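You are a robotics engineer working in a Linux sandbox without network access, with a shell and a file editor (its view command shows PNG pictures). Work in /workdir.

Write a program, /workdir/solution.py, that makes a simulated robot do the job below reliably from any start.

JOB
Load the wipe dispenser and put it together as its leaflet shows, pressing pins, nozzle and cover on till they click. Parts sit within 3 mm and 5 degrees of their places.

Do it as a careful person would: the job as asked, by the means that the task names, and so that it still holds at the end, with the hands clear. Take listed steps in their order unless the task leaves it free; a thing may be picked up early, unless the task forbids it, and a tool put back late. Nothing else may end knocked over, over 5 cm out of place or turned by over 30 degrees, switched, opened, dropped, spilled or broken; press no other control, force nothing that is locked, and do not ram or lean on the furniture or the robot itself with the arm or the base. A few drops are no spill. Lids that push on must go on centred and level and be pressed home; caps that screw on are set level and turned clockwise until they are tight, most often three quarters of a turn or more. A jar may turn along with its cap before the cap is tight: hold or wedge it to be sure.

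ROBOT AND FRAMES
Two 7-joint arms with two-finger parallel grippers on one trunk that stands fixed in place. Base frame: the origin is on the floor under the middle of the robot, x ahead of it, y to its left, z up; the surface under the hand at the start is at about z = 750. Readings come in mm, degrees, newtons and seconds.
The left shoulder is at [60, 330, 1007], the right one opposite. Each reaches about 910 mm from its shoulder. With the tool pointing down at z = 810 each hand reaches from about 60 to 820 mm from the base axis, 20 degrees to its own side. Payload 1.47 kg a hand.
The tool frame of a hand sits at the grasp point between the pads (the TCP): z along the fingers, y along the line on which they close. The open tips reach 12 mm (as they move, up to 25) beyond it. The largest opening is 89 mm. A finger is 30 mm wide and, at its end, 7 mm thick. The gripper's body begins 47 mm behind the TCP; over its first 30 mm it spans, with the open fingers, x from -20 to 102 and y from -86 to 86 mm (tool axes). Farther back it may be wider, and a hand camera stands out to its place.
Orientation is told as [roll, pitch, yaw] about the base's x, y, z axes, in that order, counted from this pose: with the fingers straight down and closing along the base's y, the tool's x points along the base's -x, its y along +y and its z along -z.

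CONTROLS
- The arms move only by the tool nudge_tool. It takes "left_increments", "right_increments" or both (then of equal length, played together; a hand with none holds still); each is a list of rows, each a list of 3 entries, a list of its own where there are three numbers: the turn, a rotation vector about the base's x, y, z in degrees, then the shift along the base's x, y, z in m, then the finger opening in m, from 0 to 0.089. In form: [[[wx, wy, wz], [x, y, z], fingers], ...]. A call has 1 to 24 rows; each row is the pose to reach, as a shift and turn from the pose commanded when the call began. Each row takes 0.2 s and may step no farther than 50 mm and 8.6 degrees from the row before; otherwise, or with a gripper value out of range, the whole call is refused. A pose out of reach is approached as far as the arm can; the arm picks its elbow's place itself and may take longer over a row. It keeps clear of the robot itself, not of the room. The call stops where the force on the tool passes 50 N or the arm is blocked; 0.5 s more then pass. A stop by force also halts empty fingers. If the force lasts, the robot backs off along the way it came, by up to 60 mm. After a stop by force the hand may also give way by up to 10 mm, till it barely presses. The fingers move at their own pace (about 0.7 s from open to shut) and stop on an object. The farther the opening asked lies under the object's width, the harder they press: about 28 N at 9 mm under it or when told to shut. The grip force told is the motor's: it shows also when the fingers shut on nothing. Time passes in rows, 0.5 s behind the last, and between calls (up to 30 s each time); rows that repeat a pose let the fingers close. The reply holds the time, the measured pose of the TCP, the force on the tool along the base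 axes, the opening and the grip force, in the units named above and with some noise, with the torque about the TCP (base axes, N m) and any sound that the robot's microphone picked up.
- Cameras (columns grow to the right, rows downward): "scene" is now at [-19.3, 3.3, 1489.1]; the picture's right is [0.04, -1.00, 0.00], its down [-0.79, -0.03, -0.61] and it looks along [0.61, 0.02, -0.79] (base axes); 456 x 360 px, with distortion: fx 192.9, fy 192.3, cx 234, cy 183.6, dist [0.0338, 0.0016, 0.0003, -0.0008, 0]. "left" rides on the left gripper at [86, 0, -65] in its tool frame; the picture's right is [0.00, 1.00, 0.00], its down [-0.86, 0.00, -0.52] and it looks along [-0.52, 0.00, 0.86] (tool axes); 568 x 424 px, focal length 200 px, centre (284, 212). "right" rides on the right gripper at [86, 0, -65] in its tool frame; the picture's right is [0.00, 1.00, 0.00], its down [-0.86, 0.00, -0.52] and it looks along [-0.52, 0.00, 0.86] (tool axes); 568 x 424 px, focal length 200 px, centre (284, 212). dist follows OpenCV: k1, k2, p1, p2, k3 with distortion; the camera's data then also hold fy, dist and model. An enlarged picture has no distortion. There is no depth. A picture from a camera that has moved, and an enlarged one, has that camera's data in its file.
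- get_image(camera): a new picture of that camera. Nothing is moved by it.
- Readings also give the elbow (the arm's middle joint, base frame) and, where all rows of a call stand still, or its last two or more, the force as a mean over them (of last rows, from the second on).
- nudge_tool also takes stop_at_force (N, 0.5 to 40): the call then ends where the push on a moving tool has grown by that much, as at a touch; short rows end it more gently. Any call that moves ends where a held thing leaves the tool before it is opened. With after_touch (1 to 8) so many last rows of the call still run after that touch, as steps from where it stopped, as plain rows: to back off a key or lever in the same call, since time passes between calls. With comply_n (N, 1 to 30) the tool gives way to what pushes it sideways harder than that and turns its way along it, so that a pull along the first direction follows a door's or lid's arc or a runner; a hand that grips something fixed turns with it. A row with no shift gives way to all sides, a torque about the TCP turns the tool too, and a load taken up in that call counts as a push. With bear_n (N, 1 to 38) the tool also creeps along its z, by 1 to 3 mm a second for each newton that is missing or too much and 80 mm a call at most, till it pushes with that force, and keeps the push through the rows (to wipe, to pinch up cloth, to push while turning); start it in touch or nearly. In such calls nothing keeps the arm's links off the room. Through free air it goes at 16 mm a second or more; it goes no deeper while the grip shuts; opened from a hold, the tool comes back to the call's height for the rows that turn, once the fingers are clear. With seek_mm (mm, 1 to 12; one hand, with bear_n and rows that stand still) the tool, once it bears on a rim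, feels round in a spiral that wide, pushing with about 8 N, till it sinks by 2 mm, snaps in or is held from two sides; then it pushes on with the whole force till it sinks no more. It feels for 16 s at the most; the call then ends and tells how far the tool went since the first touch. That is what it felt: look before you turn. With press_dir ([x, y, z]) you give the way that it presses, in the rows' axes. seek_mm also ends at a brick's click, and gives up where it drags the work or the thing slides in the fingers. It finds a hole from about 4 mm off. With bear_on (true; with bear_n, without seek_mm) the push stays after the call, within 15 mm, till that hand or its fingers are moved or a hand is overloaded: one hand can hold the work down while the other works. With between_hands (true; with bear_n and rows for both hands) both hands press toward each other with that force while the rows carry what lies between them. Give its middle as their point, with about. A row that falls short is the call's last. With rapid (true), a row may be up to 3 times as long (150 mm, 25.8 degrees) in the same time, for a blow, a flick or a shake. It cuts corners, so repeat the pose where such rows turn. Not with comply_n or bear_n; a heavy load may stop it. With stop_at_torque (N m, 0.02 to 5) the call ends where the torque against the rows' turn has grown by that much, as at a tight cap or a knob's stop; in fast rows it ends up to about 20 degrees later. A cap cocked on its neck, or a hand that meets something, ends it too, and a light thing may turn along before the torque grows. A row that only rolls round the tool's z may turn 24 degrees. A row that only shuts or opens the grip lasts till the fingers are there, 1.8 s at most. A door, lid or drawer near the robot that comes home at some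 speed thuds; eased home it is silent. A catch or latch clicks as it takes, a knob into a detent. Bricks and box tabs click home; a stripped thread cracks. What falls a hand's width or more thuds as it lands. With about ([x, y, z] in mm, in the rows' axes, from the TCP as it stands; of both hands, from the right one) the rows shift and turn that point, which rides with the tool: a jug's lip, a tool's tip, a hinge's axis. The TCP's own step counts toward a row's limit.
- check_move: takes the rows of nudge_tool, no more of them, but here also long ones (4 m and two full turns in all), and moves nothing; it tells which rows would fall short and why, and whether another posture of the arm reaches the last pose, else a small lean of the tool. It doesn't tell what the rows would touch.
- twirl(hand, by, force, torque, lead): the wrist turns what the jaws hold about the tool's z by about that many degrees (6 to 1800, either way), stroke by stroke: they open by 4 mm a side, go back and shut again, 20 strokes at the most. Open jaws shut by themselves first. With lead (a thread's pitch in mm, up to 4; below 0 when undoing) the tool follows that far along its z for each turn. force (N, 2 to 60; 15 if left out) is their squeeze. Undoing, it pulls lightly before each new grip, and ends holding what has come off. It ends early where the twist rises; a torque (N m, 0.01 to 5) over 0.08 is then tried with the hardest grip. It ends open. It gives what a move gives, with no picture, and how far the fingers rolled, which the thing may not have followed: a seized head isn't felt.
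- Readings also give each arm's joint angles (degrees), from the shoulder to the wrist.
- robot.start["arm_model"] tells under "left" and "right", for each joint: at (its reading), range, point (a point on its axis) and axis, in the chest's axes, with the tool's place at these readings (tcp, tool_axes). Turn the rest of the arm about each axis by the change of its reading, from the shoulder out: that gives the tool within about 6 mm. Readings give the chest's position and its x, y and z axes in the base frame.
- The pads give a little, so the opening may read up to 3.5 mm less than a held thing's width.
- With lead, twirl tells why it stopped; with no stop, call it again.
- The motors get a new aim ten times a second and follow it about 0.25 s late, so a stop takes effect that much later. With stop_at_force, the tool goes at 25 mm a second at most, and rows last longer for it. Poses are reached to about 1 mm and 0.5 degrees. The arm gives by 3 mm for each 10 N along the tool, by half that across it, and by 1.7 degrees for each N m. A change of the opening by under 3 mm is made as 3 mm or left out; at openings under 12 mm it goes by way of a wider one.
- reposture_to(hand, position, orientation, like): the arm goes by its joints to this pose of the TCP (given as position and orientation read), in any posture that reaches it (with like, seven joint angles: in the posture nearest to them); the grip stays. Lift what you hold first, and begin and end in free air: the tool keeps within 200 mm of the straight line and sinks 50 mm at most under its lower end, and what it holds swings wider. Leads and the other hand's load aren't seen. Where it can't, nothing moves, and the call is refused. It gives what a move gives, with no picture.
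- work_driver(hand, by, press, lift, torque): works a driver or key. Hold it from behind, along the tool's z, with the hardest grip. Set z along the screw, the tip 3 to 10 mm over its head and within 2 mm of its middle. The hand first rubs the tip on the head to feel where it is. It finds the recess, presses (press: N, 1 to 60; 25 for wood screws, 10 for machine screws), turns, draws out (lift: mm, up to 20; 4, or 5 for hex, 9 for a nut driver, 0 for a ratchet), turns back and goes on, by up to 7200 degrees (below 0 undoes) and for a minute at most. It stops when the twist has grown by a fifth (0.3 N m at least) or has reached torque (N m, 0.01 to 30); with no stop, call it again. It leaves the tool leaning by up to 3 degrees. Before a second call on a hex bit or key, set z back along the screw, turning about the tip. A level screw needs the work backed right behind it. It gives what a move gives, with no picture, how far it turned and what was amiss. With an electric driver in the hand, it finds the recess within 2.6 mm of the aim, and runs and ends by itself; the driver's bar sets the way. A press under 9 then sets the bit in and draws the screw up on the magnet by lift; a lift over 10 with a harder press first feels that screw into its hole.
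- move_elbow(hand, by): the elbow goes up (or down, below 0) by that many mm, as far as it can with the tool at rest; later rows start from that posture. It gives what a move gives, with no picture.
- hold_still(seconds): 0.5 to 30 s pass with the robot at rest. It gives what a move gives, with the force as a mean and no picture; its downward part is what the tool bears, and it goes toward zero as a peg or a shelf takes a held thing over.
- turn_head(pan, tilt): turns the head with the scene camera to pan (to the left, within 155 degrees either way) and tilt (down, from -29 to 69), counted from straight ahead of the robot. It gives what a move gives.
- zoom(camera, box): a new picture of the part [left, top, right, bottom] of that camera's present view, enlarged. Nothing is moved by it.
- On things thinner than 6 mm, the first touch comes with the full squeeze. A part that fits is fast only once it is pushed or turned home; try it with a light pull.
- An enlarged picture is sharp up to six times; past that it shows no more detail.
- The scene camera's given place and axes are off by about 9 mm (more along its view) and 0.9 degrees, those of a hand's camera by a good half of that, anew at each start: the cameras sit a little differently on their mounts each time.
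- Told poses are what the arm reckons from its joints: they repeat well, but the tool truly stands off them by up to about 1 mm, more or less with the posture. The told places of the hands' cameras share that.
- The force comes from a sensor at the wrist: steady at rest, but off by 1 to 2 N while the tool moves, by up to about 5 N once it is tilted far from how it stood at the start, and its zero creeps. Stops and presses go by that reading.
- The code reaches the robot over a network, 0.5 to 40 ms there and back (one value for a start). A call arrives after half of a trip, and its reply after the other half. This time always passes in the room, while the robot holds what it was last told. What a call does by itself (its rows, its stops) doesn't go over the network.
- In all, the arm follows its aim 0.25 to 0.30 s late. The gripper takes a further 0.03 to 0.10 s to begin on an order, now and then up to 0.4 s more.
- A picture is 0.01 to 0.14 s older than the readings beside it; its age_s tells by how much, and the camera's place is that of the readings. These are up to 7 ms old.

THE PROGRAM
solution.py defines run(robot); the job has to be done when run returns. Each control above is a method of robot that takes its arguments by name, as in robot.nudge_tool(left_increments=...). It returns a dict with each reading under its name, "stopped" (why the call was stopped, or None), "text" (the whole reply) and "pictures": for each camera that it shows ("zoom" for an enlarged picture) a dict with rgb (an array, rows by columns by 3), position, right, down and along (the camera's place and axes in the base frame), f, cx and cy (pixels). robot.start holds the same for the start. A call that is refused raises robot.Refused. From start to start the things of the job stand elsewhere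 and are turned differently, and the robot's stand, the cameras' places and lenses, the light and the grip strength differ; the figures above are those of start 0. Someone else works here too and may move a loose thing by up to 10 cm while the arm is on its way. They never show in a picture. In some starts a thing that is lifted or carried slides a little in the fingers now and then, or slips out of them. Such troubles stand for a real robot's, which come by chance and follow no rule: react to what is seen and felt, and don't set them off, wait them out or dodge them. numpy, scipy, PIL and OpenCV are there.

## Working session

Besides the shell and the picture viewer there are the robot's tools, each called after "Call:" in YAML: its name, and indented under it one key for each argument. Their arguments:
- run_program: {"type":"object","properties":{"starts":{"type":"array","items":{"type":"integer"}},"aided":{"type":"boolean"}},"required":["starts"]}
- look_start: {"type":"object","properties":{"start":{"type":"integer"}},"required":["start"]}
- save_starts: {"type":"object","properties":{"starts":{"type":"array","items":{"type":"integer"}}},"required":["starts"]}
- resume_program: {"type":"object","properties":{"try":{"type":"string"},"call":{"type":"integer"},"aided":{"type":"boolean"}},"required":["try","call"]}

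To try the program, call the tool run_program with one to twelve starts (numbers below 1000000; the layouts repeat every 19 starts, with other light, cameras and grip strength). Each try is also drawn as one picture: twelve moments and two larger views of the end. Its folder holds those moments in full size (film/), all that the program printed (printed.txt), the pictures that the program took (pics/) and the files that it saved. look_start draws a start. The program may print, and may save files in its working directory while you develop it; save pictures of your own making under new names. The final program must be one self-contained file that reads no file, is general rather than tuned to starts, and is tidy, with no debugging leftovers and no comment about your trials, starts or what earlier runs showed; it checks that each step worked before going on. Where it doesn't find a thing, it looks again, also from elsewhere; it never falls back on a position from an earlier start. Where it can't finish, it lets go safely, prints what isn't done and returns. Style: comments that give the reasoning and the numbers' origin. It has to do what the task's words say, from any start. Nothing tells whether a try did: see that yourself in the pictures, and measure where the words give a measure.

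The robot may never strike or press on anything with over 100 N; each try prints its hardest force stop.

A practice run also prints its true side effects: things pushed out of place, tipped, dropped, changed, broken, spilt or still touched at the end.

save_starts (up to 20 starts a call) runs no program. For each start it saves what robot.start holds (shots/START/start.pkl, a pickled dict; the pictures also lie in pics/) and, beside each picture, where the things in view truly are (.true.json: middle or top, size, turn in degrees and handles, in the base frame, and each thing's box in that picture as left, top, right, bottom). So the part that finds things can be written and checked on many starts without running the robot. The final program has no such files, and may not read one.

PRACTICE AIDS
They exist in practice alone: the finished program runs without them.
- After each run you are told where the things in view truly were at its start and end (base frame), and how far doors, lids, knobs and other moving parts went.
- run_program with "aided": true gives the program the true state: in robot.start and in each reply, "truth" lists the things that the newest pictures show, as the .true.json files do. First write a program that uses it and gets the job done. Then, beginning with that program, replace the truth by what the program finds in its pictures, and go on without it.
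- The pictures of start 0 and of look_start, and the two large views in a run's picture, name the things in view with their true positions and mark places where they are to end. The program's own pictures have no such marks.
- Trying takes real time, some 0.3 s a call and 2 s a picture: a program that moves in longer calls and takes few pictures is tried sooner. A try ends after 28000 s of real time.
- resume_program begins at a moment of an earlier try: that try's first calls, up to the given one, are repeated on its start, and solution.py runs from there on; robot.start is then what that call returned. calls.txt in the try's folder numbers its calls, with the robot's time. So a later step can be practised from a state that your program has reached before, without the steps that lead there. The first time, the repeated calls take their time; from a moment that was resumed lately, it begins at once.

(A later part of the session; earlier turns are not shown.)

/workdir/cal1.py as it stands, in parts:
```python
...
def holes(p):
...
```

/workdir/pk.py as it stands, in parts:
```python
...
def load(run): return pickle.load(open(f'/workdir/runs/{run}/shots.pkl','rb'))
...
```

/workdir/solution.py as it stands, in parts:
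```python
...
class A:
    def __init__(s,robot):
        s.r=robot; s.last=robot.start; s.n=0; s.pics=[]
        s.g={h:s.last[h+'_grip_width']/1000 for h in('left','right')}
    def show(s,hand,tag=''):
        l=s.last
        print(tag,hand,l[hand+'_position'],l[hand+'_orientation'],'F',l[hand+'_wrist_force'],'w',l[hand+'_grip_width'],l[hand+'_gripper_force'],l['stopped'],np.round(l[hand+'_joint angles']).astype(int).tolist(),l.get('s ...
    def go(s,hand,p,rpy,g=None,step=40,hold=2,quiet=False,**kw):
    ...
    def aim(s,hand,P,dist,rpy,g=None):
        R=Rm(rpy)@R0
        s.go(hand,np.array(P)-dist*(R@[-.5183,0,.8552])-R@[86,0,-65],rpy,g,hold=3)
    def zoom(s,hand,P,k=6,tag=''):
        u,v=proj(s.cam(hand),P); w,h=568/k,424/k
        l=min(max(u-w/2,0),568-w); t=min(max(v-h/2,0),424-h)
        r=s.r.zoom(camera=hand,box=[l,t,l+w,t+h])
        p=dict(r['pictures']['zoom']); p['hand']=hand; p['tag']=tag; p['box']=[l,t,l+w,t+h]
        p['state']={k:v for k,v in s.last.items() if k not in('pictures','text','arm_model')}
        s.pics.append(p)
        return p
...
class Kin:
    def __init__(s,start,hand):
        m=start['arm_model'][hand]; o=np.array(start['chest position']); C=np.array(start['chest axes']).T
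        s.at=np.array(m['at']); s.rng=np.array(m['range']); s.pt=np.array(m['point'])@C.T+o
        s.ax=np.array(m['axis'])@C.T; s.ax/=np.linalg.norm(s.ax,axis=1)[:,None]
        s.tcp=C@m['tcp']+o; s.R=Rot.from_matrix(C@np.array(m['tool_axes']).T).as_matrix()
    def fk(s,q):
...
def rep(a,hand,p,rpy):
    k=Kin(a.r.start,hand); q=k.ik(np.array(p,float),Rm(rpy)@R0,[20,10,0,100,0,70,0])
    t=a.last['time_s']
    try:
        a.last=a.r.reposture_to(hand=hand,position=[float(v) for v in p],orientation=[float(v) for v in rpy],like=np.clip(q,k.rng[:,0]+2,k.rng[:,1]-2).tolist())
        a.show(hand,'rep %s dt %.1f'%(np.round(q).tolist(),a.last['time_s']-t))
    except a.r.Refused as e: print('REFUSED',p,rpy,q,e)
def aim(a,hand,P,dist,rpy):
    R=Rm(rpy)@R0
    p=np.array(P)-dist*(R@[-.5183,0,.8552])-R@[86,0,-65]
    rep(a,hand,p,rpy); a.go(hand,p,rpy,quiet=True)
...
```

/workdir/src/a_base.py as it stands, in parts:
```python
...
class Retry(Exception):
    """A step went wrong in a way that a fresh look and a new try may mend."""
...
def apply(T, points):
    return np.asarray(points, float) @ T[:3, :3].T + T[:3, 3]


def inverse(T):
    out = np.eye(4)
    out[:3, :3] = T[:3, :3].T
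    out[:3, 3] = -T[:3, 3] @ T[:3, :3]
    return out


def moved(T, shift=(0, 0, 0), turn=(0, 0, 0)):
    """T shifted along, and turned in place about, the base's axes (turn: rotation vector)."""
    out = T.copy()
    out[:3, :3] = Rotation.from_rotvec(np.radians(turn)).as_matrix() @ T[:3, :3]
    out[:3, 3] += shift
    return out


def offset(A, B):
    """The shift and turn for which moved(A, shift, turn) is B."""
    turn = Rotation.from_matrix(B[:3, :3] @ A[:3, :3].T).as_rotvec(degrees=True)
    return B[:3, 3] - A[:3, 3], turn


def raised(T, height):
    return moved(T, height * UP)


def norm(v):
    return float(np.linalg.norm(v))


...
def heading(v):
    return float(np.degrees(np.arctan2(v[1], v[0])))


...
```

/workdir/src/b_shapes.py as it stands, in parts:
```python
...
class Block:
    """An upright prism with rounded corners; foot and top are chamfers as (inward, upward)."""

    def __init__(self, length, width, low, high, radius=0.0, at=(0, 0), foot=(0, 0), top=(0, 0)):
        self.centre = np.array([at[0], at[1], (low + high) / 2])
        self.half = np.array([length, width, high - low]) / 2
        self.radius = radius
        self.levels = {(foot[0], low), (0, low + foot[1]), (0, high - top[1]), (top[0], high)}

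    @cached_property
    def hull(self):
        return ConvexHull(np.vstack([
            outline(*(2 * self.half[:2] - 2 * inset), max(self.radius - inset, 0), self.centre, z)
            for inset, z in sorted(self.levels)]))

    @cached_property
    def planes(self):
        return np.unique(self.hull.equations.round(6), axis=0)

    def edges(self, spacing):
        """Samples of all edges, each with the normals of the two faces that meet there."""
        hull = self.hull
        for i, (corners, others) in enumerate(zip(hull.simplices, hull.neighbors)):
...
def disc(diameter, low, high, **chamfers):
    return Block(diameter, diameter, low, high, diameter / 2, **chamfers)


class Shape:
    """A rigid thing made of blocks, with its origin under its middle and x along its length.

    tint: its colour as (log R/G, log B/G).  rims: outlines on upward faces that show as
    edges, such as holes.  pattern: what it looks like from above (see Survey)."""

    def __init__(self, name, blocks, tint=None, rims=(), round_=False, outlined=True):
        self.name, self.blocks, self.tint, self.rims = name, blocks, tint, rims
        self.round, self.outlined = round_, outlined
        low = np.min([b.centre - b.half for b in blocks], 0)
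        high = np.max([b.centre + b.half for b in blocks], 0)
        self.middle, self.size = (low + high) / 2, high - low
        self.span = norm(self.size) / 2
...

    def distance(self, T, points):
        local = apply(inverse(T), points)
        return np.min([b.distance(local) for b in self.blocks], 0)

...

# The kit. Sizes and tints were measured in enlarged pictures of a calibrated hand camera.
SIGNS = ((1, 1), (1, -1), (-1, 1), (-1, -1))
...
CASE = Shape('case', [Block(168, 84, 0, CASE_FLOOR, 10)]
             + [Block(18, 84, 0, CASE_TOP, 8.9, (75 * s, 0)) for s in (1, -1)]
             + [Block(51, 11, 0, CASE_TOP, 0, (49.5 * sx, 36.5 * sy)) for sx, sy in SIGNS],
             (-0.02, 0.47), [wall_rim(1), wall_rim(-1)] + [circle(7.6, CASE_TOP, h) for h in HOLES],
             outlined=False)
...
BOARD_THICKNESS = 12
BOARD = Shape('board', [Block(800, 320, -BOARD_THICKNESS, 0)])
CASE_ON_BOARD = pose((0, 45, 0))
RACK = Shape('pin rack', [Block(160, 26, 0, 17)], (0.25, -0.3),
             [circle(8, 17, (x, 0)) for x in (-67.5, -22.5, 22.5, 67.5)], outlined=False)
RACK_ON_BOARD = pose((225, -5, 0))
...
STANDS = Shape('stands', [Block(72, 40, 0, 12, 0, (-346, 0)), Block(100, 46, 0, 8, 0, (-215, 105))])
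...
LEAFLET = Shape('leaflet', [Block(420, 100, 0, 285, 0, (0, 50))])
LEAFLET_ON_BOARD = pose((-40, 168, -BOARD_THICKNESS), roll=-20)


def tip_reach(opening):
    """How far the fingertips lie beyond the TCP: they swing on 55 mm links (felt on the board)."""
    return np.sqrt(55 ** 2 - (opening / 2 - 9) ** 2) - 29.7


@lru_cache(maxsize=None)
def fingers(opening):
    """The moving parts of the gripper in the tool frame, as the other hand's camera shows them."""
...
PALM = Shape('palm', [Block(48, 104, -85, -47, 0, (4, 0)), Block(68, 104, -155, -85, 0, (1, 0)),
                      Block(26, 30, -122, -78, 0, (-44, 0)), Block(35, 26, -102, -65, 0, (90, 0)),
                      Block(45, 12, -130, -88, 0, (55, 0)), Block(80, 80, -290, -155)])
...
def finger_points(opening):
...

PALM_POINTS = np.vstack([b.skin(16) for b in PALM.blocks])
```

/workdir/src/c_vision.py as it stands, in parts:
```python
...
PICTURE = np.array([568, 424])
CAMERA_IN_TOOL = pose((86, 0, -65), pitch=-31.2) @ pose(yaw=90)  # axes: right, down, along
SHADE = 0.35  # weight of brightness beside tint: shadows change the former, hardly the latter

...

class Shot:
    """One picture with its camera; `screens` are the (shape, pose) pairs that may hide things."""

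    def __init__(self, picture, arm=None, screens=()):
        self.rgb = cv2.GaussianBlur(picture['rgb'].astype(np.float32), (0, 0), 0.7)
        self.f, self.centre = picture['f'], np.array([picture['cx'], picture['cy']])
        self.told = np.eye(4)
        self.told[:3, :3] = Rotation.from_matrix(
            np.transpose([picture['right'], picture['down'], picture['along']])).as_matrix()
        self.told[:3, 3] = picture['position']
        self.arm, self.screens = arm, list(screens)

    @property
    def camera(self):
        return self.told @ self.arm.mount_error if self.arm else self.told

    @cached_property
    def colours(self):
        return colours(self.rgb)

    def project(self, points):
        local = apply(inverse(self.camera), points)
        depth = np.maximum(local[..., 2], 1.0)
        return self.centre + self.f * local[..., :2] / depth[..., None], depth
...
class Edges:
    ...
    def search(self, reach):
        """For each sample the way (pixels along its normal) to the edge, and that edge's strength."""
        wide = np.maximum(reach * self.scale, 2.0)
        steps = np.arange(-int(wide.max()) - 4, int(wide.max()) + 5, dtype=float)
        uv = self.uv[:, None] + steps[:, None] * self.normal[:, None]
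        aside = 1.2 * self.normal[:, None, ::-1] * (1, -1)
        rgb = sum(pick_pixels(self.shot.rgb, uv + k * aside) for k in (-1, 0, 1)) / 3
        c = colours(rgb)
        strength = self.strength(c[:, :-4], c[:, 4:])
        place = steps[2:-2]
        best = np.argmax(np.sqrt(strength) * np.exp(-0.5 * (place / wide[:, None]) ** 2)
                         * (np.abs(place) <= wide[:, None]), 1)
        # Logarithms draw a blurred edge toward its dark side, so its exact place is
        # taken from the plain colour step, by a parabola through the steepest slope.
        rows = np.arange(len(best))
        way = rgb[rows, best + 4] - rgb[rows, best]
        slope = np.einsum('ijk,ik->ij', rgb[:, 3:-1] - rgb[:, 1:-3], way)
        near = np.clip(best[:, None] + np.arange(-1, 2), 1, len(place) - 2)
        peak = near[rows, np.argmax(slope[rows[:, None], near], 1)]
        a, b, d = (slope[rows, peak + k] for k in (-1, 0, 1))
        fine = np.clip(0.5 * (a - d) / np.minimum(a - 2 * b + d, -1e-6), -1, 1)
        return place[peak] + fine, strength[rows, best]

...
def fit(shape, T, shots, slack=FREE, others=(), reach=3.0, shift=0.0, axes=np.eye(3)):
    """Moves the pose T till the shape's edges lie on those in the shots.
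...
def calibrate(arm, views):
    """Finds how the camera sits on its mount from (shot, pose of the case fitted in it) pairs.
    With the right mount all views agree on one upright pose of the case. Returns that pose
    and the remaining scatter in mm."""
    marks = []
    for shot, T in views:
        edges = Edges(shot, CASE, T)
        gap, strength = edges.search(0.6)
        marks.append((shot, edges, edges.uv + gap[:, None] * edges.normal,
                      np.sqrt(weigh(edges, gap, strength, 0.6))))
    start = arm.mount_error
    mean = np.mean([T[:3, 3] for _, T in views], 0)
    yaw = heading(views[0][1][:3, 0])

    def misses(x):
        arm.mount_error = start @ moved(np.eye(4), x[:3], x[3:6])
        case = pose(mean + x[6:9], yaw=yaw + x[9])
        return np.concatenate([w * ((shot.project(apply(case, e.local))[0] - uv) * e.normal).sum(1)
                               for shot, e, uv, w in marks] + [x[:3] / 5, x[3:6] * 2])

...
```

```bash
cd /workdir; python3 - <<'E'
import re
s=open('src/c_vision.py').read()
s=s.replace("CAMERA_IN_TOOL = pose((86, 0, -65), pitch=-31.2) @ pose(yaw=90)  # axes: right, down, along\n",
"MOUNT = pose((86, 0, -65), roll=-31.15, yaw=90)  # a hand camera (right, down, along) as told\n")
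a=s.index("class Shot:"); b=s.index("    @cached_property\n    def colours")
s=s[:a]+'''class Shot:
    """One picture of a hand camera; `screens` are the (shape, pose) pairs that may hide things.

    The camera's place is reckoned from the told tool pose, so that what is measured in
    the picture shares the small errors of the poses to which the arm is then sent."""

    def __init__(self, picture, arm, screens=()):
        self.rgb = cv2.GaussianBlur(picture['rgb'].astype(np.float32), (0, 0), 0.7)
        self.f, self.centre = picture['f'], np.array([picture['cx'], picture['cy']])
        self.arm, self.tool, self.screens = arm, arm.tool, list(screens)

    @property
    def camera(self):
        return self.tool @ self.arm.mount

'''+s[b:]
s=s.replace("start = arm.mount_error","start = arm.mount").replace("arm.mount_error = start","arm.mount = start")
open('src/c_vision.py','w').write(s)
s=open('src/b_shapes.py').read()
s=s.replace('''    tint: its colour as (log R/G, log B/G).  rims: outlines on upward faces that show as
    edges, such as holes.  pattern: what it looks like from above (see Survey)."""''','''    tint: its colour as (log R/G, log B/G).  rims: outlines on upward faces that show as
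    edges, such as holes."""''')
open('src/b_shapes.py','w').write(s)
E
cat > src/d_arm.py <<'E'
# ---------------------------------------------------------------- arms

class Chain:
    """An arm's joints, for planning. The third joint stays at 0, which keeps the elbow up."""

    EASY = np.array([20.0, 10, 0, 100, 0, 70, 0])
    # Inside these the arm is neither stretched nor folded, and the wrist is not straight.
    # Near the last joint's end (175) the robot would swing its elbow far out instead.
    LOW = np.array([-100, -100, -100, 35, -100, 15, -158])
    HIGH = np.array([100, 100, 100, 166, 100, 160, 158])

    def __init__(self, start, side):
        model = start['arm_model'][side]
        chest, self.tool = np.eye(4), np.eye(4)
        chest[:3] = np.transpose([*start['chest axes'], start['chest position']])
        self.tool[:3] = np.transpose([*model['tool_axes'], model['tcp']])
        self.tool = chest @ self.tool
        self.at, self.points = np.array(model['at']), apply(chest, model['point'])
        self.axes = np.array(model['axis']) @ chest[:3, :3].T
        self.axes /= np.linalg.norm(self.axes, axis=1, keepdims=True)
        self.skew = np.array([np.cross(np.eye(3), axis) for axis in self.axes])
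        self.shoulder = self.points[0]

    def place(self, joints):
        """The tool's pose, and a point on each joint's axis with its direction."""
        a = np.radians(joints - self.at)[:, None, None]
        steps = np.tile(np.eye(4), (7, 1, 1))
        steps[:, :3, :3] += np.sin(a) * self.skew + (1 - np.cos(a)) * self.skew @ self.skew
        steps[:, :3, 3] = self.points - np.einsum('ijk,ik->ij', steps[:, :3, :3], self.points)
        frames = np.array(list(itertools.accumulate(steps, np.matmul)))
        turned = [np.einsum('ijk,ik->ij', frames[:, :3, :3], v) for v in (self.points, self.axes)]
        return frames[-1] @ self.tool, turned[0] + frames[:, :3, 3], turned[1]

    def solve(self, T, near=None):
        """The joints that give the tool pose T, by damped Newton steps; None if there are none."""
        joints = self.EASY.copy() if near is None else np.array(near, float)
        joints[2], free = 0, [0, 1, 3, 4, 5, 6]
        if near is None:  # face the target, and roll the tool about right
            tool, _, axes = self.place(joints)
            joints[0] += axes[0, 2] * (heading(T[:3, 3] - self.shoulder)
                                       - heading(tool[:3, 3] - self.shoulder))
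            tool, _, axes = self.place(joints)
            joints[6] = offset(tool, T)[1] @ axes[6]
        for _ in range(25):
            tool, points, axes = self.place(joints)
            shift, turn = offset(tool, T)
            if norm(shift) < 0.2 and norm(turn) < 0.1:
                return (joints + 180) % 360 - 180 if near is None else joints
            J = np.vstack([np.cross(axes, tool[:3, 3] - points).T / 300, axes.T])[:, free]
            error = np.r_[np.degrees(shift / 300), turn]
            step = np.linalg.solve(J.T @ J + 1e-4 * np.eye(6), J.T @ error)
            joints[free] += step * min(1, 25 / np.abs(step).max())
        return None

    def ease(self, joints):
        """Degrees that the joints stay inside their comfortable range; below 0 outside it."""
        return -1.0 if joints is None else np.minimum(joints - self.LOW, self.HIGH - joints).min()

    def links(self, joints):
        """Points along the forearm and the wrist."""
        points = self.place(joints)[1]
        return np.vstack([np.linspace(points[3], points[4], 7), np.linspace(points[4], points[6], 3)])


def line(A, B, step=40.0):
    """Poses from A (left out) to B, within a row's limits of 50 mm and 8.6 degrees."""
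    shift, turn = offset(A, B)
    n = int(np.ceil(max(norm(shift) / step, norm(turn) / 8, 0.01)))
    return [moved(A, shift * k / n, turn * k / n) for k in range(1, n + 1)]


class Arm:
    """Moves, readings and pictures of one arm. `aim` follows the pose that is commanded."""

    def __init__(self, robot, side):
        self.robot, self.side = robot, side
        self.chain = Chain(robot.start, side)
        self.focal = robot.start['pictures'][side]['f']
        self.mount = MOUNT
        self.held = None  # the part between the fingers
        self.note(robot.start)
        self.aim, self.order = self.tool, min(self.opening, 89)

    def note(self, reply):
        def reading(name):
            return reply.get(f'{self.side}_{name}')

        self.tool = pose(reading('position'), *reading('orientation')) @ DOWN
        self.force = np.array(reading('mean force') or reading('wrist_force'))
        self.opening, self.squeeze = reading('grip_width'), reading('gripper_force')
        self.joints = np.array(reading('joint angles'))
        self.stopped, self.text = reply['stopped'], reply['text']

    def play(self, poses, **options):
        """Moves through the poses. Returns False if the robot stopped on the way."""
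        for first in range(0, len(poses), 22):  # 22 rows of 8 degrees stay under half a turn
            batch = poses[first:first + 22]
            rows = [[turn.tolist(), (shift / 1000).tolist(), self.order / 1000]
                    for shift, turn in (offset(self.aim, T) for T in batch)]
            self.note(self.robot.nudge_tool(**{f'{self.side}_increments': rows}, **options))
            self.aim = self.tool if self.stopped else batch[-1]
            trace(self, len(rows), options)  #DEV
            if self.stopped:
                return False
        return True

    def follow(self, poses):
        """Moves through free air and comes to rest at the last pose."""
        if not self.play(poses + [poses[-1]] * 2):
            raise Retry(f'the {self.side} arm was stopped: {self.stopped}')
        # After a stop the commanded pose is known only to half a millimetre. Each move ends
        # with a scatter of that size, so a third of what is missing is put down to the aim.
        shift, turn = offset(self.aim, self.tool)
        if norm(shift) > 4 or norm(turn) > 2.5:
            self.aim = self.tool
            raise Retry(f'the {self.side} arm fell short by {norm(shift):.0f} mm')
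        self.aim = moved(self.aim, shift / 3, turn / 3)

    def glide(self, target, step=40.0):
        self.follow(line(self.aim, target, step))

    def align(self, target, within):
        """Glides to target, and comes in anew while the tool ends more than `within` mm aside.

        The joints ignore very small steps, hence the detour."""
        self.glide(target)
        for _ in range(4):
            if norm(offset(self.tool, target)[0][:2]) <= within:
                break
            self.follow([moved(target, (1.5, 1.5, 1.5), (0.8, 0.8, 0.8))] * 2 + [target])

    def feel(self, shift, step, force=3.0):
        """Moves by shift in rows of `step` mm till something pushes back. True at a touch.

        The robot stops 0.25 s late and the arm is as stiff as 3 N/mm, so rows of 2 mm
        (10 mm/s) add some 7 N to the force."""
        return not self.play(line(self.aim, moved(self.aim, shift), step), stop_at_force=force)

    def grip(self, opening):
        self.order = float(np.clip(opening, 0, 89))
        self.play([self.aim] * 4)

    def reposture(self, target):
        """Goes to target by the joints, into the posture that the planning assumes."""
        told = Rotation.from_matrix((target @ DOWN)[:3, :3]).as_euler('xyz', degrees=True)
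        self.note(self.robot.reposture_to(
            hand=self.side, position=target[:3, 3].tolist(), orientation=told.tolist(),
            like=self.chain.solve(target).tolist()))
        self.aim = self.tool if self.stopped else target
        trace(self, 0, 'reposture')  #DEV

    def solids(self):
        return [(fingers(round(self.opening)), self.tool), (PALM, self.tool)]

    def look(self, points=None, screens=()):
        """A picture, enlarged to just hold the points; six times is as sharp as it gets."""
        corner, size = np.zeros(2), PICTURE.astype(float)
        if points is not None:
            local = apply(inverse(self.tool @ self.mount), points)
            uv = PICTURE / 2 + self.focal * local[:, :2] / np.maximum(local[:, 2:], 1)
            low, high = np.clip([uv.min(0), uv.max(0)], 0, PICTURE)
            size = PICTURE * np.clip(max((high - low) / PICTURE), 1 / 6, 1)
            corner = np.clip((low + high - size) / 2, 0, PICTURE - size)
        reply = self.robot.zoom(camera=self.side, box=[*corner.tolist(), *(corner + size).tolist()])
        shot = Shot(reply['pictures']['zoom'], self, [*self.solids(), *screens])
        keep(shot, reply)  #DEV
        return shot
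E
cat > src/e_scene.py <<'E'
# ---------------------------------------------------------------- the scene and free ways

class Part:
    """A part of the kit. Its pose is told in the frame of its holder: the case once it is
    set in, an arm while it is carried, and the base frame (no holder) while it lies loose."""

    def __init__(self, shape, T):
        self.shape, self.local, self.holder = shape, T, None

    @property
    def pose(self):
        if self.holder is None:
            return self.local
        return (self.holder.tool if isinstance(self.holder, Arm) else self.holder.pose) @ self.local

    def put(self, T, holder=None):
        self.holder, self.local = holder, np.eye(4)
        self.local = inverse(self.pose) @ T

    @property
    def middle(self):
        return apply(self.pose, self.shape.middle)


def gap(points, solids, most):
    """The least distance from the points to the solids, up to `most`."""
    low, high = points.min(0) - most, points.max(0) + most
    for shape, T in solids:
        middle = apply(T, shape.middle)
        if norm(np.clip(middle, low, high) - middle) < shape.span:
            most = min(most, shape.distance(T, points).min())
    return most


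AMPLE = 15.0  # a gap that needs no more care


class Scene:
    """What is known of the room, and the poses and ways that are free in it."""

    def __init__(self, arms):
        self.arms, self.board, self.parts = arms, None, []

    def loose(self, shape=None):
        return [p for p in self.parts if p.holder is None and p.shape is (shape or p.shape)]

    def level(self, at):
        """The height of the board or table under a point."""
        inside = (np.abs(apply(inverse(self.board), at)[:2]) < BOARD.size[:2] / 2).all()
        return self.board[2, 3] - (0 if inside else BOARD_THICKNESS)

    def ground(self):
        if self.board is None:
            return [(TABLE, pose((0, 0, TABLE_TOP)))]
        return [(BOARD, self.board), (TABLE, raised(self.board, -BOARD_THICKNESS))]

    def things(self, but=()):
        """The parts that are not in a hand, and the fixtures on the board."""
        solids = [(p.shape, p.pose) for p in self.parts
                  if p not in but and not isinstance(p.holder, Arm)]
        if self.board is not None:
            solids += [(RACK, self.board @ RACK_ON_BOARD), (STANDS, self.board)]
        return solids

    def walls(self, arm):
        """What stands around the board, and the robot's own shoulders and other hand."""
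        solids = [(SHOULDER, pose(a.chain.shoulder)) for a in self.arms]
        solids += [s for a in self.arms if a is not arm for s in a.solids()]
        if self.board is not None:
            solids += [(LEAFLET, self.board @ LEAFLET_ON_BOARD), (CLUTTER, self.board)]
        return solids

    def room(self, arm, T, joints, opening, but=(), load=None):
        """The free room around a hand at T, less what each of its parts should keep anyway.

        The fingers are modelled closely and may come nearer to the level ground than to
        things; palm and links (60 mm in radius) are known less well."""
        things, ground = self.things(but) + self.walls(arm), self.ground()
        tips = apply(T, finger_points(round(opening)))
        gaps = [gap(tips, things, AMPLE), gap(tips, ground, AMPLE) + 2.5,
                gap(apply(T, PALM_POINTS), things + ground, AMPLE + 5) - 5,
                gap(arm.chain.links(joints), things + ground, AMPLE + 65) - 65]
        if load is not None:
            gaps.append(gap(apply(T @ load.local, load.shape.skin), things + ground, AMPLE))
        return min(gaps)

    def room_at(self, arm, T):
        """The room for the arm as it is, with its load, at T; below 0 if T is hard to reach."""
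        joints = arm.chain.solve(T)
        if arm.chain.ease(joints) < 0:
            return -1.0
        return self.room(arm, T, joints, arm.order, load=arm.held)

    def route(self, arm, target):
        """Poses that lead the arm to target: up and in as far as needed, across by the joints
        (so the wrist turns the way that is open to it), and down. Low ways are tried first."""
        chain, ends = arm.chain, (arm.aim, target)
        joints = [chain.solve(arm.aim, arm.joints), chain.solve(target)]
        if joints[0] is None or joints[1] is None:
            raise Retry(f'no way for the {arm.side} arm')
        wanted = min(self.room(arm, T, q, arm.order, load=arm.held) for T, q in zip(ends, joints))
        best, most = None, min(wanted, 3) - 1.5
        for height, pull in ((0, 0), (130, 0), (170, 0), (170, 60), (220, 60), (220, 140),
                             (290, 140), (290, 220)):
            vias = []
            for T in ends:
                inward = (chain.shoulder - T[:3, 3]) * (1, 1, 0)
                inward *= np.clip(norm(inward) - 330, 0, pull) / norm(inward)
                vias.append(moved(T, inward + max(TABLE_TOP + height - T[2, 3], 0) * UP))
            q0, q1 = (chain.solve(T, q) for T, q in zip(vias, joints))
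            if q0 is None or q1 is None:
                continue
            dense = [chain.place(q)[0] for q in np.linspace(q0, q1, 9)]
            n = max(len(line(a, b, 45 / 8)) for a, b in zip(dense, dense[1:]))
            n = max(n, *(int(np.ceil(norm(offset(a, b)[1]))) for a, b in zip(dense, dense[1:])))
            way = [(T, joints[0]) for T in line(arm.aim, vias[0])]
            way += [(chain.place(q)[0], q) for q in np.linspace(q0, q1, n + 1)[1:-1]]
            way += [(T, joints[1]) for T in [vias[1], *line(vias[1], target)]]
            least = min(self.room(arm, T, q, arm.order, load=arm.held) for T, q in way)
            if least > most:
                best, most = [T for T, _ in way], least
            if least > wanted - 1:
                break
        if best is None:
            raise Retry(f'no free way for the {arm.side} arm')
        rows = []
        for a, b in zip([arm.aim, *best], best):
            rows += line(a, b, 48) if np.abs(a - b).max() > 0.01 else []
        return rows or [target]


def view_pose(point, distance, yaw, tilt):
    """The tool pose from which the camera sees point 12 degrees off the tool's axis, which is
    midway between the picture's edge and the fingers. At a tilt of 12 it looks straight down."""
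    T = pose(pitch=tilt, yaw=yaw) @ DOWN
    T[:3, 3] = point - apply(T, MOUNT[:3, 3] + distance * pose(pitch=-12)[:3, 2])
    return T
E
python3 - <<'E'
s=open('/workdir/src/b_shapes.py').read()
s=s.replace('''LEAFLET_ON_BOARD = pose((-40, 168, -BOARD_THICKNESS), roll=-20)
''','''LEAFLET_ON_BOARD = pose((-40, 168, -BOARD_THICKNESS), roll=-20)
# Kept out of: the packs and bottles behind the board, and the walls to either side.
CLUTTER = Shape('clutter', [Block(1600, 300, -20, 70, 0, (0, 345)), Block(1600, 300, -20, 260, 0, (0, 450)),
                            Block(200, 2000, -800, 1200, 0, (720, 0)),
                            Block(200, 2000, -800, 1200, 0, (-760, 0))])
TABLE_TOP = 750
TABLE = Shape('table', [Block(3000, 3000, -100, 0)])
SHOULDER = Shape('shoulder', [disc(170, -400, 120)])
''')
s=s.replace('''    def distance(self, T, points):
        local''','''    @cached_property
    def skin(self):
        return np.vstack([b.skin(self.span / 5) for b in self.blocks])

    def distance(self, T, points):
        local''')
s=s.replace("PALM_POINTS = np.vstack([b.skin(16) for b in PALM.blocks])","PALM_POINTS = np.vstack([b.skin(20 if b.centre[2] < -110 else 10) for b in PALM.blocks])")
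open('/workdir/src/b_shapes.py','w').write(s)
E
cat > dev_head.py <<'E'
import pickle, time, sys, traceback
SHOTS=[]; TRUTH={}; T0=time.time(); VERBOSE=True
def fmt(T): return '[%s | %s]'%(' '.join('%.1f'%v for v in T[:3,3]),' '.join('%.1f'%v for v in Rotation.from_matrix(T[:3,:3]).as_euler('xyz',degrees=True)))
NCALL=[0]
def log(*a):
    print('%4d'%NCALL[0],*[fmt(x) if isinstance(x,np.ndarray) and x.shape==(4,4) else (np.round(x,2) if isinstance(x,(float,np.ndarray)) else x) for x in a],flush=True)
def trace(arm,n,opt):
    NCALL[0]+=1
    if VERBOSE or arm.stopped:
        extra=[l for l in arm.text.split('\n') if 'sound' in l.lower() or 'heard' in l.lower() or 'click' in l.lower()]
        log('     .',arm.side[0],n,opt or '',arm.tool@DOWN,'F',arm.force,'w',arm.opening,arm.squeeze,'q',arm.joints.round().astype(int).tolist(),(arm.stopped or '')[:110],*extra)
def keep(shot,reply):
    NCALL[0]+=1
    p=reply['pictures']['zoom']
    shot.n=len(SHOTS)
    SHOTS.append(dict(jpg=cv2.imencode('.png',p['rgb'])[1],f=p['f'],cx=p['cx'],cy=p['cy'],side=shot.arm.side,tool=shot.tool,opening=shot.arm.opening,mount=shot.arm.mount,truth=reply.get('truth'),call=NCALL[0],marks=[],screens=[(s.name,T) for s,T in shot.screens]))
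    if reply.get('truth'): TRUTH['last']=reply['truth']
def mark(shot,shape,T,q=None):
    if hasattr(shot,'n'): SHOTS[shot.n]['marks'].append((shape.name,T,q)); SHOTS[shot.n]['mount']=shot.arm.mount
def dump(extra=None): pickle.dump(dict(shots=SHOTS,extra=extra),open('shots.pkl','wb'))
E
cat > build.py <<'E'
import sys,glob
mode=sys.argv[1] if len(sys.argv)>1 else 'dev'
src='\n\n'.join(open(f).read().strip('\n')+'\n' for f in sorted(glob.glob('src/*.py')))
if mode=='final':
    out=''.join(l for l in src.splitlines(True) if '#DEV' not in l)
else:
    out=src+'\n\n'+open('dev_head.py').read()
    for f in sys.argv[2:]: out+='\n\n'+open(f).read()
open('solution.py' if mode!='lib' else 'lib.py','w').write(out)
print(len(out.splitlines()),'lines')
E
cat > x_survey.py <<'E'
def run(robot):
    try:
        arms=[Arm(robot,s) for s in('left','right')]; sc=Scene(arms)
        tr=robot.start['truth']; b=[t for t in tr if 'board' in t['name']][0]['centre']
        sc.board=pose((b[0],b[1],762),yaw=-90); case=Part(CASE,sc.board@CASE_ON_BOARD); sc.parts.append(case)
        park={a:pose((300,s*340,1060),yaw=s*60)@DOWN for a,s in zip(arms,(1,-1))}
        for a in arms: a.reposture(park[a])
        for a,s in zip(arms,(1,-1)):
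            views=[]; t=time.time()
            for yaw in (25,70,115,160,205):
                for tilt in (12,-10,25,-25):
                    T=view_pose(case.middle,260,s*yaw,tilt)
                    if sc.room_at(a,T)>10: break
                else: log('no view',yaw); continue
                a.follow(sc.route(a,T))
                shot=a.look(apply(case.pose,CASE.middle+(CASE.corners-CASE.middle)*1.3))
                C,q=fit(CASE,case.pose,[shot],(30,30,30,1,1,5),shift=20,reach=4); mark(shot,CASE,C,q); log('case',yaw,tilt,C,q)
                if q>0.7: views.append((shot,C))
            C,scat=calibrate(a,views); log('CAL',C,scat,inverse(MOUNT)@a.mount,time.time()-t)
            c=apply(sc.board,(-s*200,-20,0))
            for yaw in (25,60,100):
                T=view_pose(c,370,s*yaw,12)
                if sc.room_at(a,T)>10 and yaw!=60:
                    a.follow(sc.route(a,T)); sh=a.look(c+np.array([[x,y,0] for x in(-200,200) for y in(-250,250)])); mark(sh,BOARD,sc.board)
            a.follow(sc.route(a,park[a]))
    except Exception: traceback.print_exc(file=sys.stdout)
    dump()
E
python3 build.py lib; python3 - <<'E'
import pickle,time
from lib import *
class R: pass
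r=R(); r.start=pickle.load(open('shots/5/start.pkl','rb'))
arms=[Arm(r,s) for s in('left','right')]; sc=Scene(arms)
sc.board=pose((605,110,762),yaw=-90); case=Part(CASE,sc.board@CASE_ON_BOARD); sc.parts.append(case)
print(len(PALM_POINTS),len(finger_points(60)))
for a,s in zip(arms,(1,-1)):
    print(fmt(a.chain.place(a.joints)[0]),fmt(a.tool))
    a.aim=a.tool=pose((300,s*340,1060),yaw=s*60)@DOWN; a.joints=a.chain.solve(a.aim); print(a.joints.round())
for a,s in zip(arms,(1,-1)):
    for yaw in (25,70,115,160,205):
        for tilt in (12,-10,25,-25):
            T=view_pose(case.middle,260,s*yaw,tilt); t=time.time(); q=a.chain.solve(T); t1=time.time()
            rm=sc.room_at(a,T); t2=time.time()
            print(a.side,yaw,tilt,None if q is None else q.round(),round(rm,1),round(t1-t,4),round(t2-t1,4))
            if rm>10:
                t=time.time(); w=sc.route(a,T); print('   rows',len(w),time.time()-t); break
E
```

```text
855 lines
770 744
[416.9 201.0 1087.3 | -179.9 0.0 -180.0] [416.6 200.9 1086.8 | 180.0 0.0 180.0]
[  -2.  -48.    0.  140.    0.   88. -122.]
[432.2 -166.9 1027.6 | 180.0 -0.1 179.9] [431.8 -166.4 1027.4 | 180.0 -0.1 179.9]
[  -2.  -48.    0.  140.    0.   88. -122.]
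left 25 12 None -1.0 0.0038 0.0038
left 25 -10 [  23.   26.    0.   81.   -8.   67. -129.] 15.0 0.0007 0.0031
   rows 12 0.022935867309570312
left 70 12 [  10.   36.    0.   66.   12.   81. -102.] 15.0 0.0008 0.002
   rows 11 0.021419048309326172
left 115 12 [ 12.  16.   0.  98.  11.  60. -58.] 15.0 0.0007 0.0018
   rows 10 0.019984960556030273
left 160 12 [ 21.   8.   0. 109.  -0.  51.   1.] 15.0 0.0006 0.0018
   rows 13 0.023636817932128906
left 205 12 [ 29.  16.   0.  98. -11.  60.  59.] 15.0 0.0006 0.0018
   rows 19 0.030681848526000977
right 25 12 None -1.0 0.0042 0.0037
right 25 -10 None -1.0 0.0038 0.0038
right 25 25 None -1.0 0.0037 0.0037
right 25 -25 [  48.   48.    0.   50.  -25.   76. -103.] 15.0 0.0009 0.0025
   rows 17 0.02820444107055664
right 70 12 None -1.0 0.004 0.0037
right 70 -10 None -1.0 0.0038 0.0037
right 70 25 None -1.0 0.0037 0.0036
right 70 -25 None -1.0 0.0037 0.0036
right 115 12 [ 32.  34.   0.  72.   7.  65. -36.] 15.0 0.0007 0.0019
   rows 14 0.023435354232788086
right 160 12 [40. 31.  0. 76. -5. 61. 21.] 15.0 0.0008 0.0019
   rows 15 0.02506875991821289
right 205 12 [ 46.  54.   0.  36. -11.  86.  71.] 15.0 0.0011 0.0023
   rows 19 0.029755115509033203
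```

```bash
cd /workdir; sed -i 's/pose((300,s\*340,1060),yaw=s\*60)/pose((350,s*350,1040),yaw=s*60)/' x_survey.py; python3 build.py dev x_survey.py
```

```text
884 lines
```

Call:
run_program:
  starts: [1,2,5,8,9,10,11,12,13,14,17,18]
  aided: true

```text
start 1: the program ran to its end; ended at 17 s after 12 calls; force stops 0; side effects: none; picture: runs/010_start1/film.png
truly, at the start (base frame, mm): moisture pad middle [660.0, 175.0, 775.0], turned -90.0 degrees; wipe refill middle [433.0, 149.0, 770.0], turned -85.0 degrees; wipe refill middle [450.0, 293.0, 770.0], turned 0.0 degrees; weight plate middle [477.0, -46.0, 769.0], turned -122.0 degrees; side window middle [555.0, 326.0, 792.0], turned 0.0 degrees; side window middle [555.0, 286.0, 792.0], turned 0.0 degrees; dispenser lid middle [671.0, -336.0, 773.0], turned -123.0 degrees; corner pin middle [460.0, 62.0, 770.0], turned 73.0 degrees; corner pin middle [442.0, -269.0, 770.0], turned -80.0 degrees; corner pin middle [583.0, -172.0, 770.0], turned 43.0 degrees; corner pin middle [506.0, -424.0, 770.0], turned -115.0 degrees; nozzle middle [403.0, -188.0, 770.0], turned -16.0 degrees; nozzle cover middle [426.0, -391.0, 775.0], turned 32.0 degrees; dispenser case middle [600.0, -40.0, 798.0], turned -90.0 degrees; dispenser parts board middle [555.0, -40.0, 764.0], turned -90.0 degrees
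truly, at the end (base frame, mm): moisture pad middle [660.0, 175.0, 775.0], turned -90.0 degrees; wipe refill middle [433.0, 149.0, 770.0], turned -85.0 degrees; wipe refill middle [450.0, 293.0, 770.0], turned 0.0 degrees; weight plate middle [477.0, -46.0, 769.0], turned -122.0 degrees; side window middle [555.0, 326.0, 792.0], turned 0.0 degrees; side window middle [555.0, 286.0, 792.0], turned 0.0 degrees; dispenser lid middle [671.0, -336.0, 773.0], turned -123.0 degrees; corner pin middle [460.0, 62.0, 770.0], turned 73.0 degrees; corner pin middle [442.0, -269.0, 770.0], turned -80.0 degrees; corner pin middle [583.0, -172.0, 770.0], turned 43.0 degrees; corner pin middle [506.0, -424.0, 770.0], turned -115.0 degrees; nozzle middle [403.0, -188.0, 770.0], turned -16.0 degrees; nozzle cover middle [426.0, -391.0, 775.0], turned 32.0 degrees; dispenser case middle [600.0, -40.0, 798.0], turned -90.0 degrees; dispenser parts board middle [555.0, -40.0, 764.0], turned -90.0 degrees; dispenser leaflet middle [821.0, 0.0, 883.0], turned -90.0 degrees
   1      . l 0 reposture [349.5 350.0 1040.2 | -0.2 0.2 60.0] F [ 0.2  0.2 -0.1] w 88.8 0.1 q [-2, -38, -2, 138, -1, 80, -123] 
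   2      . r 0 reposture [349.5 -350.1 1039.6 | -0.2 -0.0 -60.0] F [0.1 0.3 0.1] w 88.8 0.1 q [-2, -37, -1, 138, -1, 80, -123] 
   3      . l 16  [598.4 -40.6 990.2 | 0.1 -10.1 25.0] F [ 0.   -0.57 -0.11] w 88.8 0.1 q [27, 35, 17, 68, -20, 75, -110] 
   4 case 25 -10 [600.0 -40.0 762.0 | 0.0 0.0 -90.0] 0.0
   5      . l 9  [624.2 26.3 976.5 | 0.1 12.0 70.0] F [ 0.8  -0.14  0.33] w 88.8 0.1 q [14, 35, 16, 69, 3, 76, -84] 
   6 case 70 12 [600.0 -40.0 762.0 | 0.0 0.0 -90.0] 0.0
   7      . l 8  [570.0 24.0 976.8 | -0.2 12.3 114.9] F [ 0.66 -0.4   0.38] w 88.8 0.1 q [20, 16, 10, 98, 5, 56, -38] 
   8 case 115 12 [600.0 -40.0 762.0 | 0.0 0.0 -90.0] 0.0
   9      . l 8  [533.9 -15.7 977.2 | 0.1 11.9 160.2] F [ 0.28 -0.36  0.21] w 88.8 0.2 q [33, 14, 5, 101, -6, 54, 20] 
  10 case 160 12 [600.0 -40.0 762.0 | 0.0 0.0 -90.0] 0.0
  11      . l 8  [535.8 -70.3 976.1 | 0.2 12.1 -154.9] F [-0.22 -0.04  0.15] w 88.8 0.0 q [44, 26, -1, 82, -12, 68, 73] 
  12 case 205 12 [600.0 -40.0 762.0 | 0.0 0.0 -90.0] 0.0
  return _methods._mean(a, axis=axis, dtype=dtype,
  ret = ret.dtype.type(ret / rcount)
Traceback (most recent call last):
  File "solution.py", line 876, in run
    C,scat=calibrate(a,views); log('CAL',C,scat,inverse(MOUNT)@a.mount,time.time()-t)
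           ~~~~~~~~~^^^^^^^^^
  File "solution.py", line 510, in calibrate
    yaw = heading(views[0][1][:3, 0])
                  ~~~~~^^^
IndexError: list index out of range

start 2: the program ran to its end; ended at 20 s after 12 calls; force stops 0; side effects: none; picture: runs/010_start2/film.png
truly, at the start (base frame, mm): moisture pad middle [560.0, 225.0, 775.0], turned -90.0 degrees; wipe refill middle [451.0, 231.0, 770.0], turned -70.0 degrees; wipe refill middle [308.0, 251.0, 770.0], turned -98.0 degrees; weight plate middle [365.0, -206.0, 769.0], turned 8.0 degrees; side window middle [455.0, 376.0, 792.0], turned 0.0 degrees; side window middle [455.0, 336.0, 792.0], turned 0.0 degrees; dispenser lid middle [579.0, -267.0, 773.0], turned -117.0 degrees; corner pin middle [286.0, -129.0, 763.0], turned -95.0 degrees; corner pin middle [397.0, -327.0, 770.0], turned -10.0 degrees; corner pin middle [483.0, -377.0, 770.0], turned -4.0 degrees; corner pin middle [479.0, -229.0, 770.0], turned -71.0 degrees; nozzle middle [286.0, 138.0, 765.0], turned -81.0 degrees; nozzle cover middle [319.0, -340.0, 775.0], turned -61.0 degrees; dispenser case middle [500.0, 10.0, 798.0], turned -90.0 degrees; dispenser parts board middle [455.0, 10.0, 764.0], turned -90.0 degrees; dispenser leaflet middle [721.0, 50.0, 883.0], turned -90.0 degrees
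truly, at the end (base frame, mm): moisture pad middle [560.0, 225.0, 775.0], turned -90.0 degrees; wipe refill middle [451.0, 231.0, 770.0], turned -70.0 degrees; wipe refill middle [308.0, 251.0, 770.0], turned -98.0 degrees; weight plate middle [365.0, -206.0, 769.0], turned 8.0 degrees; side window middle [455.0, 376.0, 792.0], turned 0.0 degrees; side window middle [455.0, 336.0, 792.0], turned 0.0 degrees; dispenser lid middle [579.0, -267.0, 773.0], turned -117.0 degrees; corner pin middle [397.0, -327.0, 770.0], turned -10.0 degrees; corner pin middle [483.0, -377.0, 770.0], turned -4.0 degrees; corner pin middle [479.0, -229.0, 770.0], turned -71.0 degrees; nozzle middle [286.0, 138.0, 765.0], turned -81.0 degrees; nozzle cover middle [319.0, -340.0, 775.0], turned -61.0 degrees; dispenser case middle [500.0, 10.0, 798.0], turned -90.0 degrees; dispenser parts board middle [455.0, 10.0, 764.0], turned -90.0 degrees; dispenser leaflet middle [721.0, 50.0, 883.0], turned -90.0 degrees; wet wipe middle [729.0, -236.0, 759.0], its own corners [[740.0, -217.0, 756.0], [775.0, -194.0, 753.0], [680.0, -283.0, 772.0], [688.0, -295.0, 750.0]], 27% lying open
truly, parts that move: navy bottle lid turns from 0 (shut) to 150 (open) degrees: -0 at the start, -0 to -0 on the way, -0 at the end
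   1      . l 0 reposture [349.6 350.1 1039.7 | 0.1 -0.1 60.0] F [ 0.  -0.1  0.3] w 88.9 0.0 q [-2, -38, -1, 138, -1, 80, -123] 
   2      . r 0 reposture [349.5 -349.3 1040.2 | 0.2 -0.0 -60.1] F [ 0.  -0.1  0.2] w 88.9 0.2 q [-2, -38, -2, 138, -1, 80, -123] 
   3      . l 13  [563.9 39.5 976.4 | 0.1 11.7 25.1] F [ 0.21 -0.66 -0.05] w 88.9 0.1 q [18, 29, 12, 76, 4, 82, -127] 
   4 case 25 12 [500.0 10.0 762.0 | 0.0 0.0 -90.0] 0.0
   5      . l 8  [523.9 76.7 975.9 | -0.2 11.9 69.8] F [-0.17 -0.02 -0.17] w 88.9 0.1 q [17, 10, 8, 104, 12, 65, -91] 
   6 case 70 12 [500.0 10.0 762.0 | 0.0 0.0 -90.0] 0.0
   7      . l 8  [469.9 73.6 976.8 | 0.1 12.1 115.0] F [-0.19  0.28  0.01] w 88.9 0.0 q [20, -5, 9, 123, 10, 52, -42] 
   8 case 115 12 [500.0 10.0 762.0 | 0.0 0.0 -90.0] 0.0
   9      . l 8  [433.9 34.5 977.0 | 0.1 12.3 160.3] F [0.03 0.32 0.14] w 88.9 0.1 q [21, -7, 18, 127, -2, 49, 21] 
  10 case 160 12 [500.0 10.0 762.0 | 0.0 0.0 -90.0] 0.0
  11      . l 8  [436.5 -19.9 976.4 | -0.3 12.0 -155.0] F [-0.01  0.55  0.05] w 88.9 0.0 q [25, 6, 24, 110, -16, 62, 80] 
  12 case 205 12 [500.0 10.0 762.0 | 0.0 0.0 -90.0] 0.0
  return _methods._mean(a, axis=axis, dtype=dtype,
  ret = ret.dtype.type(ret / rcount)
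Traceback (most recent call last):
  File "solution.py", line 876, in run
    C,scat=calibrate(a,views); log('CAL',C,scat,inverse(MOUNT)@a.mount,time.time()-t)
           ~~~~~~~~~^^^^^^^^^
  File "solution.py", line 510, in calibrate
    yaw = heading(views[0][1][:3, 0])
                  ~~~~~^^^
IndexError: list index out of range

start 5: the program ran to its end; ended at 17 s after 12 calls; force stops 0; side effects: none; picture: runs/010_start5/film.png
truly, at the start (base frame, mm): moisture pad middle [710.0, 325.0, 775.0], turned -90.0 degrees; wipe refill middle [610.0, 325.0, 770.0], turned -90.0 degrees; wipe refill middle [488.0, 375.0, 770.0], turned 6.0 degrees; weight plate middle [533.0, 190.0, 769.0], turned 1.0 degrees; side window middle [605.0, 476.0, 792.0], turned 0.0 degrees; side window middle [605.0, 436.0, 792.0], turned 0.0 degrees; dispenser lid middle [700.0, -115.0, 773.0], turned -90.0 degrees; corner pin middle [572.0, -98.0, 770.0], turned -117.0 degrees; corner pin middle [460.0, -123.0, 770.0], turned -55.0 degrees; corner pin middle [553.0, -63.0, 770.0], turned -150.0 degrees; corner pin middle [627.0, -225.0, 770.0], turned 167.0 degrees; nozzle middle [522.0, -141.0, 770.0], turned -7.0 degrees; nozzle cover middle [547.0, -207.0, 775.0], turned 10.0 degrees; dispenser case middle [650.0, 110.0, 798.0], turned -90.0 degrees; dispenser parts board middle [605.0, 110.0, 764.0], turned -90.0 degrees
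truly, at the end (base frame, mm): moisture pad middle [710.0, 325.0, 775.0], turned -90.0 degrees; wipe refill middle [610.0, 325.0, 770.0], turned -90.0 degrees; wipe refill middle [488.0, 375.0, 770.0], turned 6.0 degrees; weight plate middle [533.0, 190.0, 769.0], turned 1.0 degrees; side window middle [605.0, 476.0, 792.0], turned 0.0 degrees; side window middle [605.0, 436.0, 792.0], turned 0.0 degrees; dispenser lid middle [700.0, -115.0, 773.0], turned -90.0 degrees; corner pin middle [572.0, -98.0, 770.0], turned -117.0 degrees; corner pin middle [460.0, -123.0, 770.0], turned -55.0 degrees; corner pin middle [553.0, -63.0, 770.0], turned -150.0 degrees; corner pin middle [627.0, -225.0, 770.0], turned 167.0 degrees; nozzle middle [522.0, -141.0, 770.0], turned -7.0 degrees; nozzle cover middle [547.0, -207.0, 775.0], turned 10.0 degrees; dispenser case middle [650.0, 110.0, 798.0], turned -90.0 degrees; dispenser parts board middle [605.0, 110.0, 764.0], turned -90.0 degrees; dispenser leaflet middle [871.0, 150.0, 883.0], turned -90.0 degrees
   1      . l 0 reposture [350.2 350.2 1039.6 | -0.3 -0.0 60.0] F [ 0.6  0.  -0.3] w 88.8 0.0 q [-2, -38, -1, 138, -1, 80, -123] 
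   2      . r 0 reposture [349.8 -350.4 1040.0 | 0.0 0.2 -59.8] F [ 0.   0.1 -0.1] w 88.8 0.0 q [-2, -37, -2, 138, -1, 80, -123] 
   3      . l 13  [648.3 108.7 989.8 | 0.0 -9.9 24.9] F [ 0.62 -0.62 -0.3 ] w 88.8 0.0 q [15, 26, 11, 81, -13, 68, -126] 
   4 case 25 -10 [650.0 110.0 762.0 | 0.0 0.0 -90.0] 0.0
   5      . l 9  [674.2 176.8 976.8 | -0.2 12.1 70.0] F [ 0.02 -0.08  0.02] w 88.8 0.1 q [5, 36, 8, 66, 8, 80, -100] 
   6 case 70 12 [650.0 110.0 762.0 | 0.0 0.0 -90.0] 0.0
   7      . l 8  [620.3 173.9 976.4 | 0.1 12.1 115.0] F [ 0.06 -0.04 -0.15] w 88.8 0.1 q [10, 16, 2, 98, 11, 60, -58] 
   8 case 115 12 [650.0 110.0 762.0 | 0.0 0.0 -90.0] 0.0
   9      . l 8  [583.8 134.3 976.3 | 0.1 12.1 160.0] F [ 0.14 -0.12 -0.26] w 88.8 0.0 q [21, 8, -1, 109, 0, 51, 0] 
  10 case 160 12 [650.0 110.0 762.0 | 0.0 0.0 -90.0] 0.0
  11      . l 8  [585.9 79.9 976.5 | 0.1 11.6 -155.1] F [ 0.1  -0.16 -0.35] w 88.8 0.0 q [31, 16, -3, 97, -10, 60, 58] 
  12 case 205 12 [650.0 110.0 762.0 | 0.0 0.0 -90.0] 0.0
  return _methods._mean(a, axis=axis, dtype=dtype,
  ret = ret.dtype.type(ret / rcount)
Traceback (most recent call last):
  File "solution.py", line 876, in run
    C,scat=calibrate(a,views); log('CAL',C,scat,inverse(MOUNT)@a.mount,time.time()-t)
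           ~~~~~~~~~^^^^^^^^^
  File "solution.py", line 510, in calibrate
    yaw = heading(views[0][1][:3, 0])
                  ~~~~~^^^
IndexError: list index out of range

start 8: the program ran to its end; ended at 21 s after 12 calls; force stops 0; side effects: none; picture: runs/010_start8/film.png
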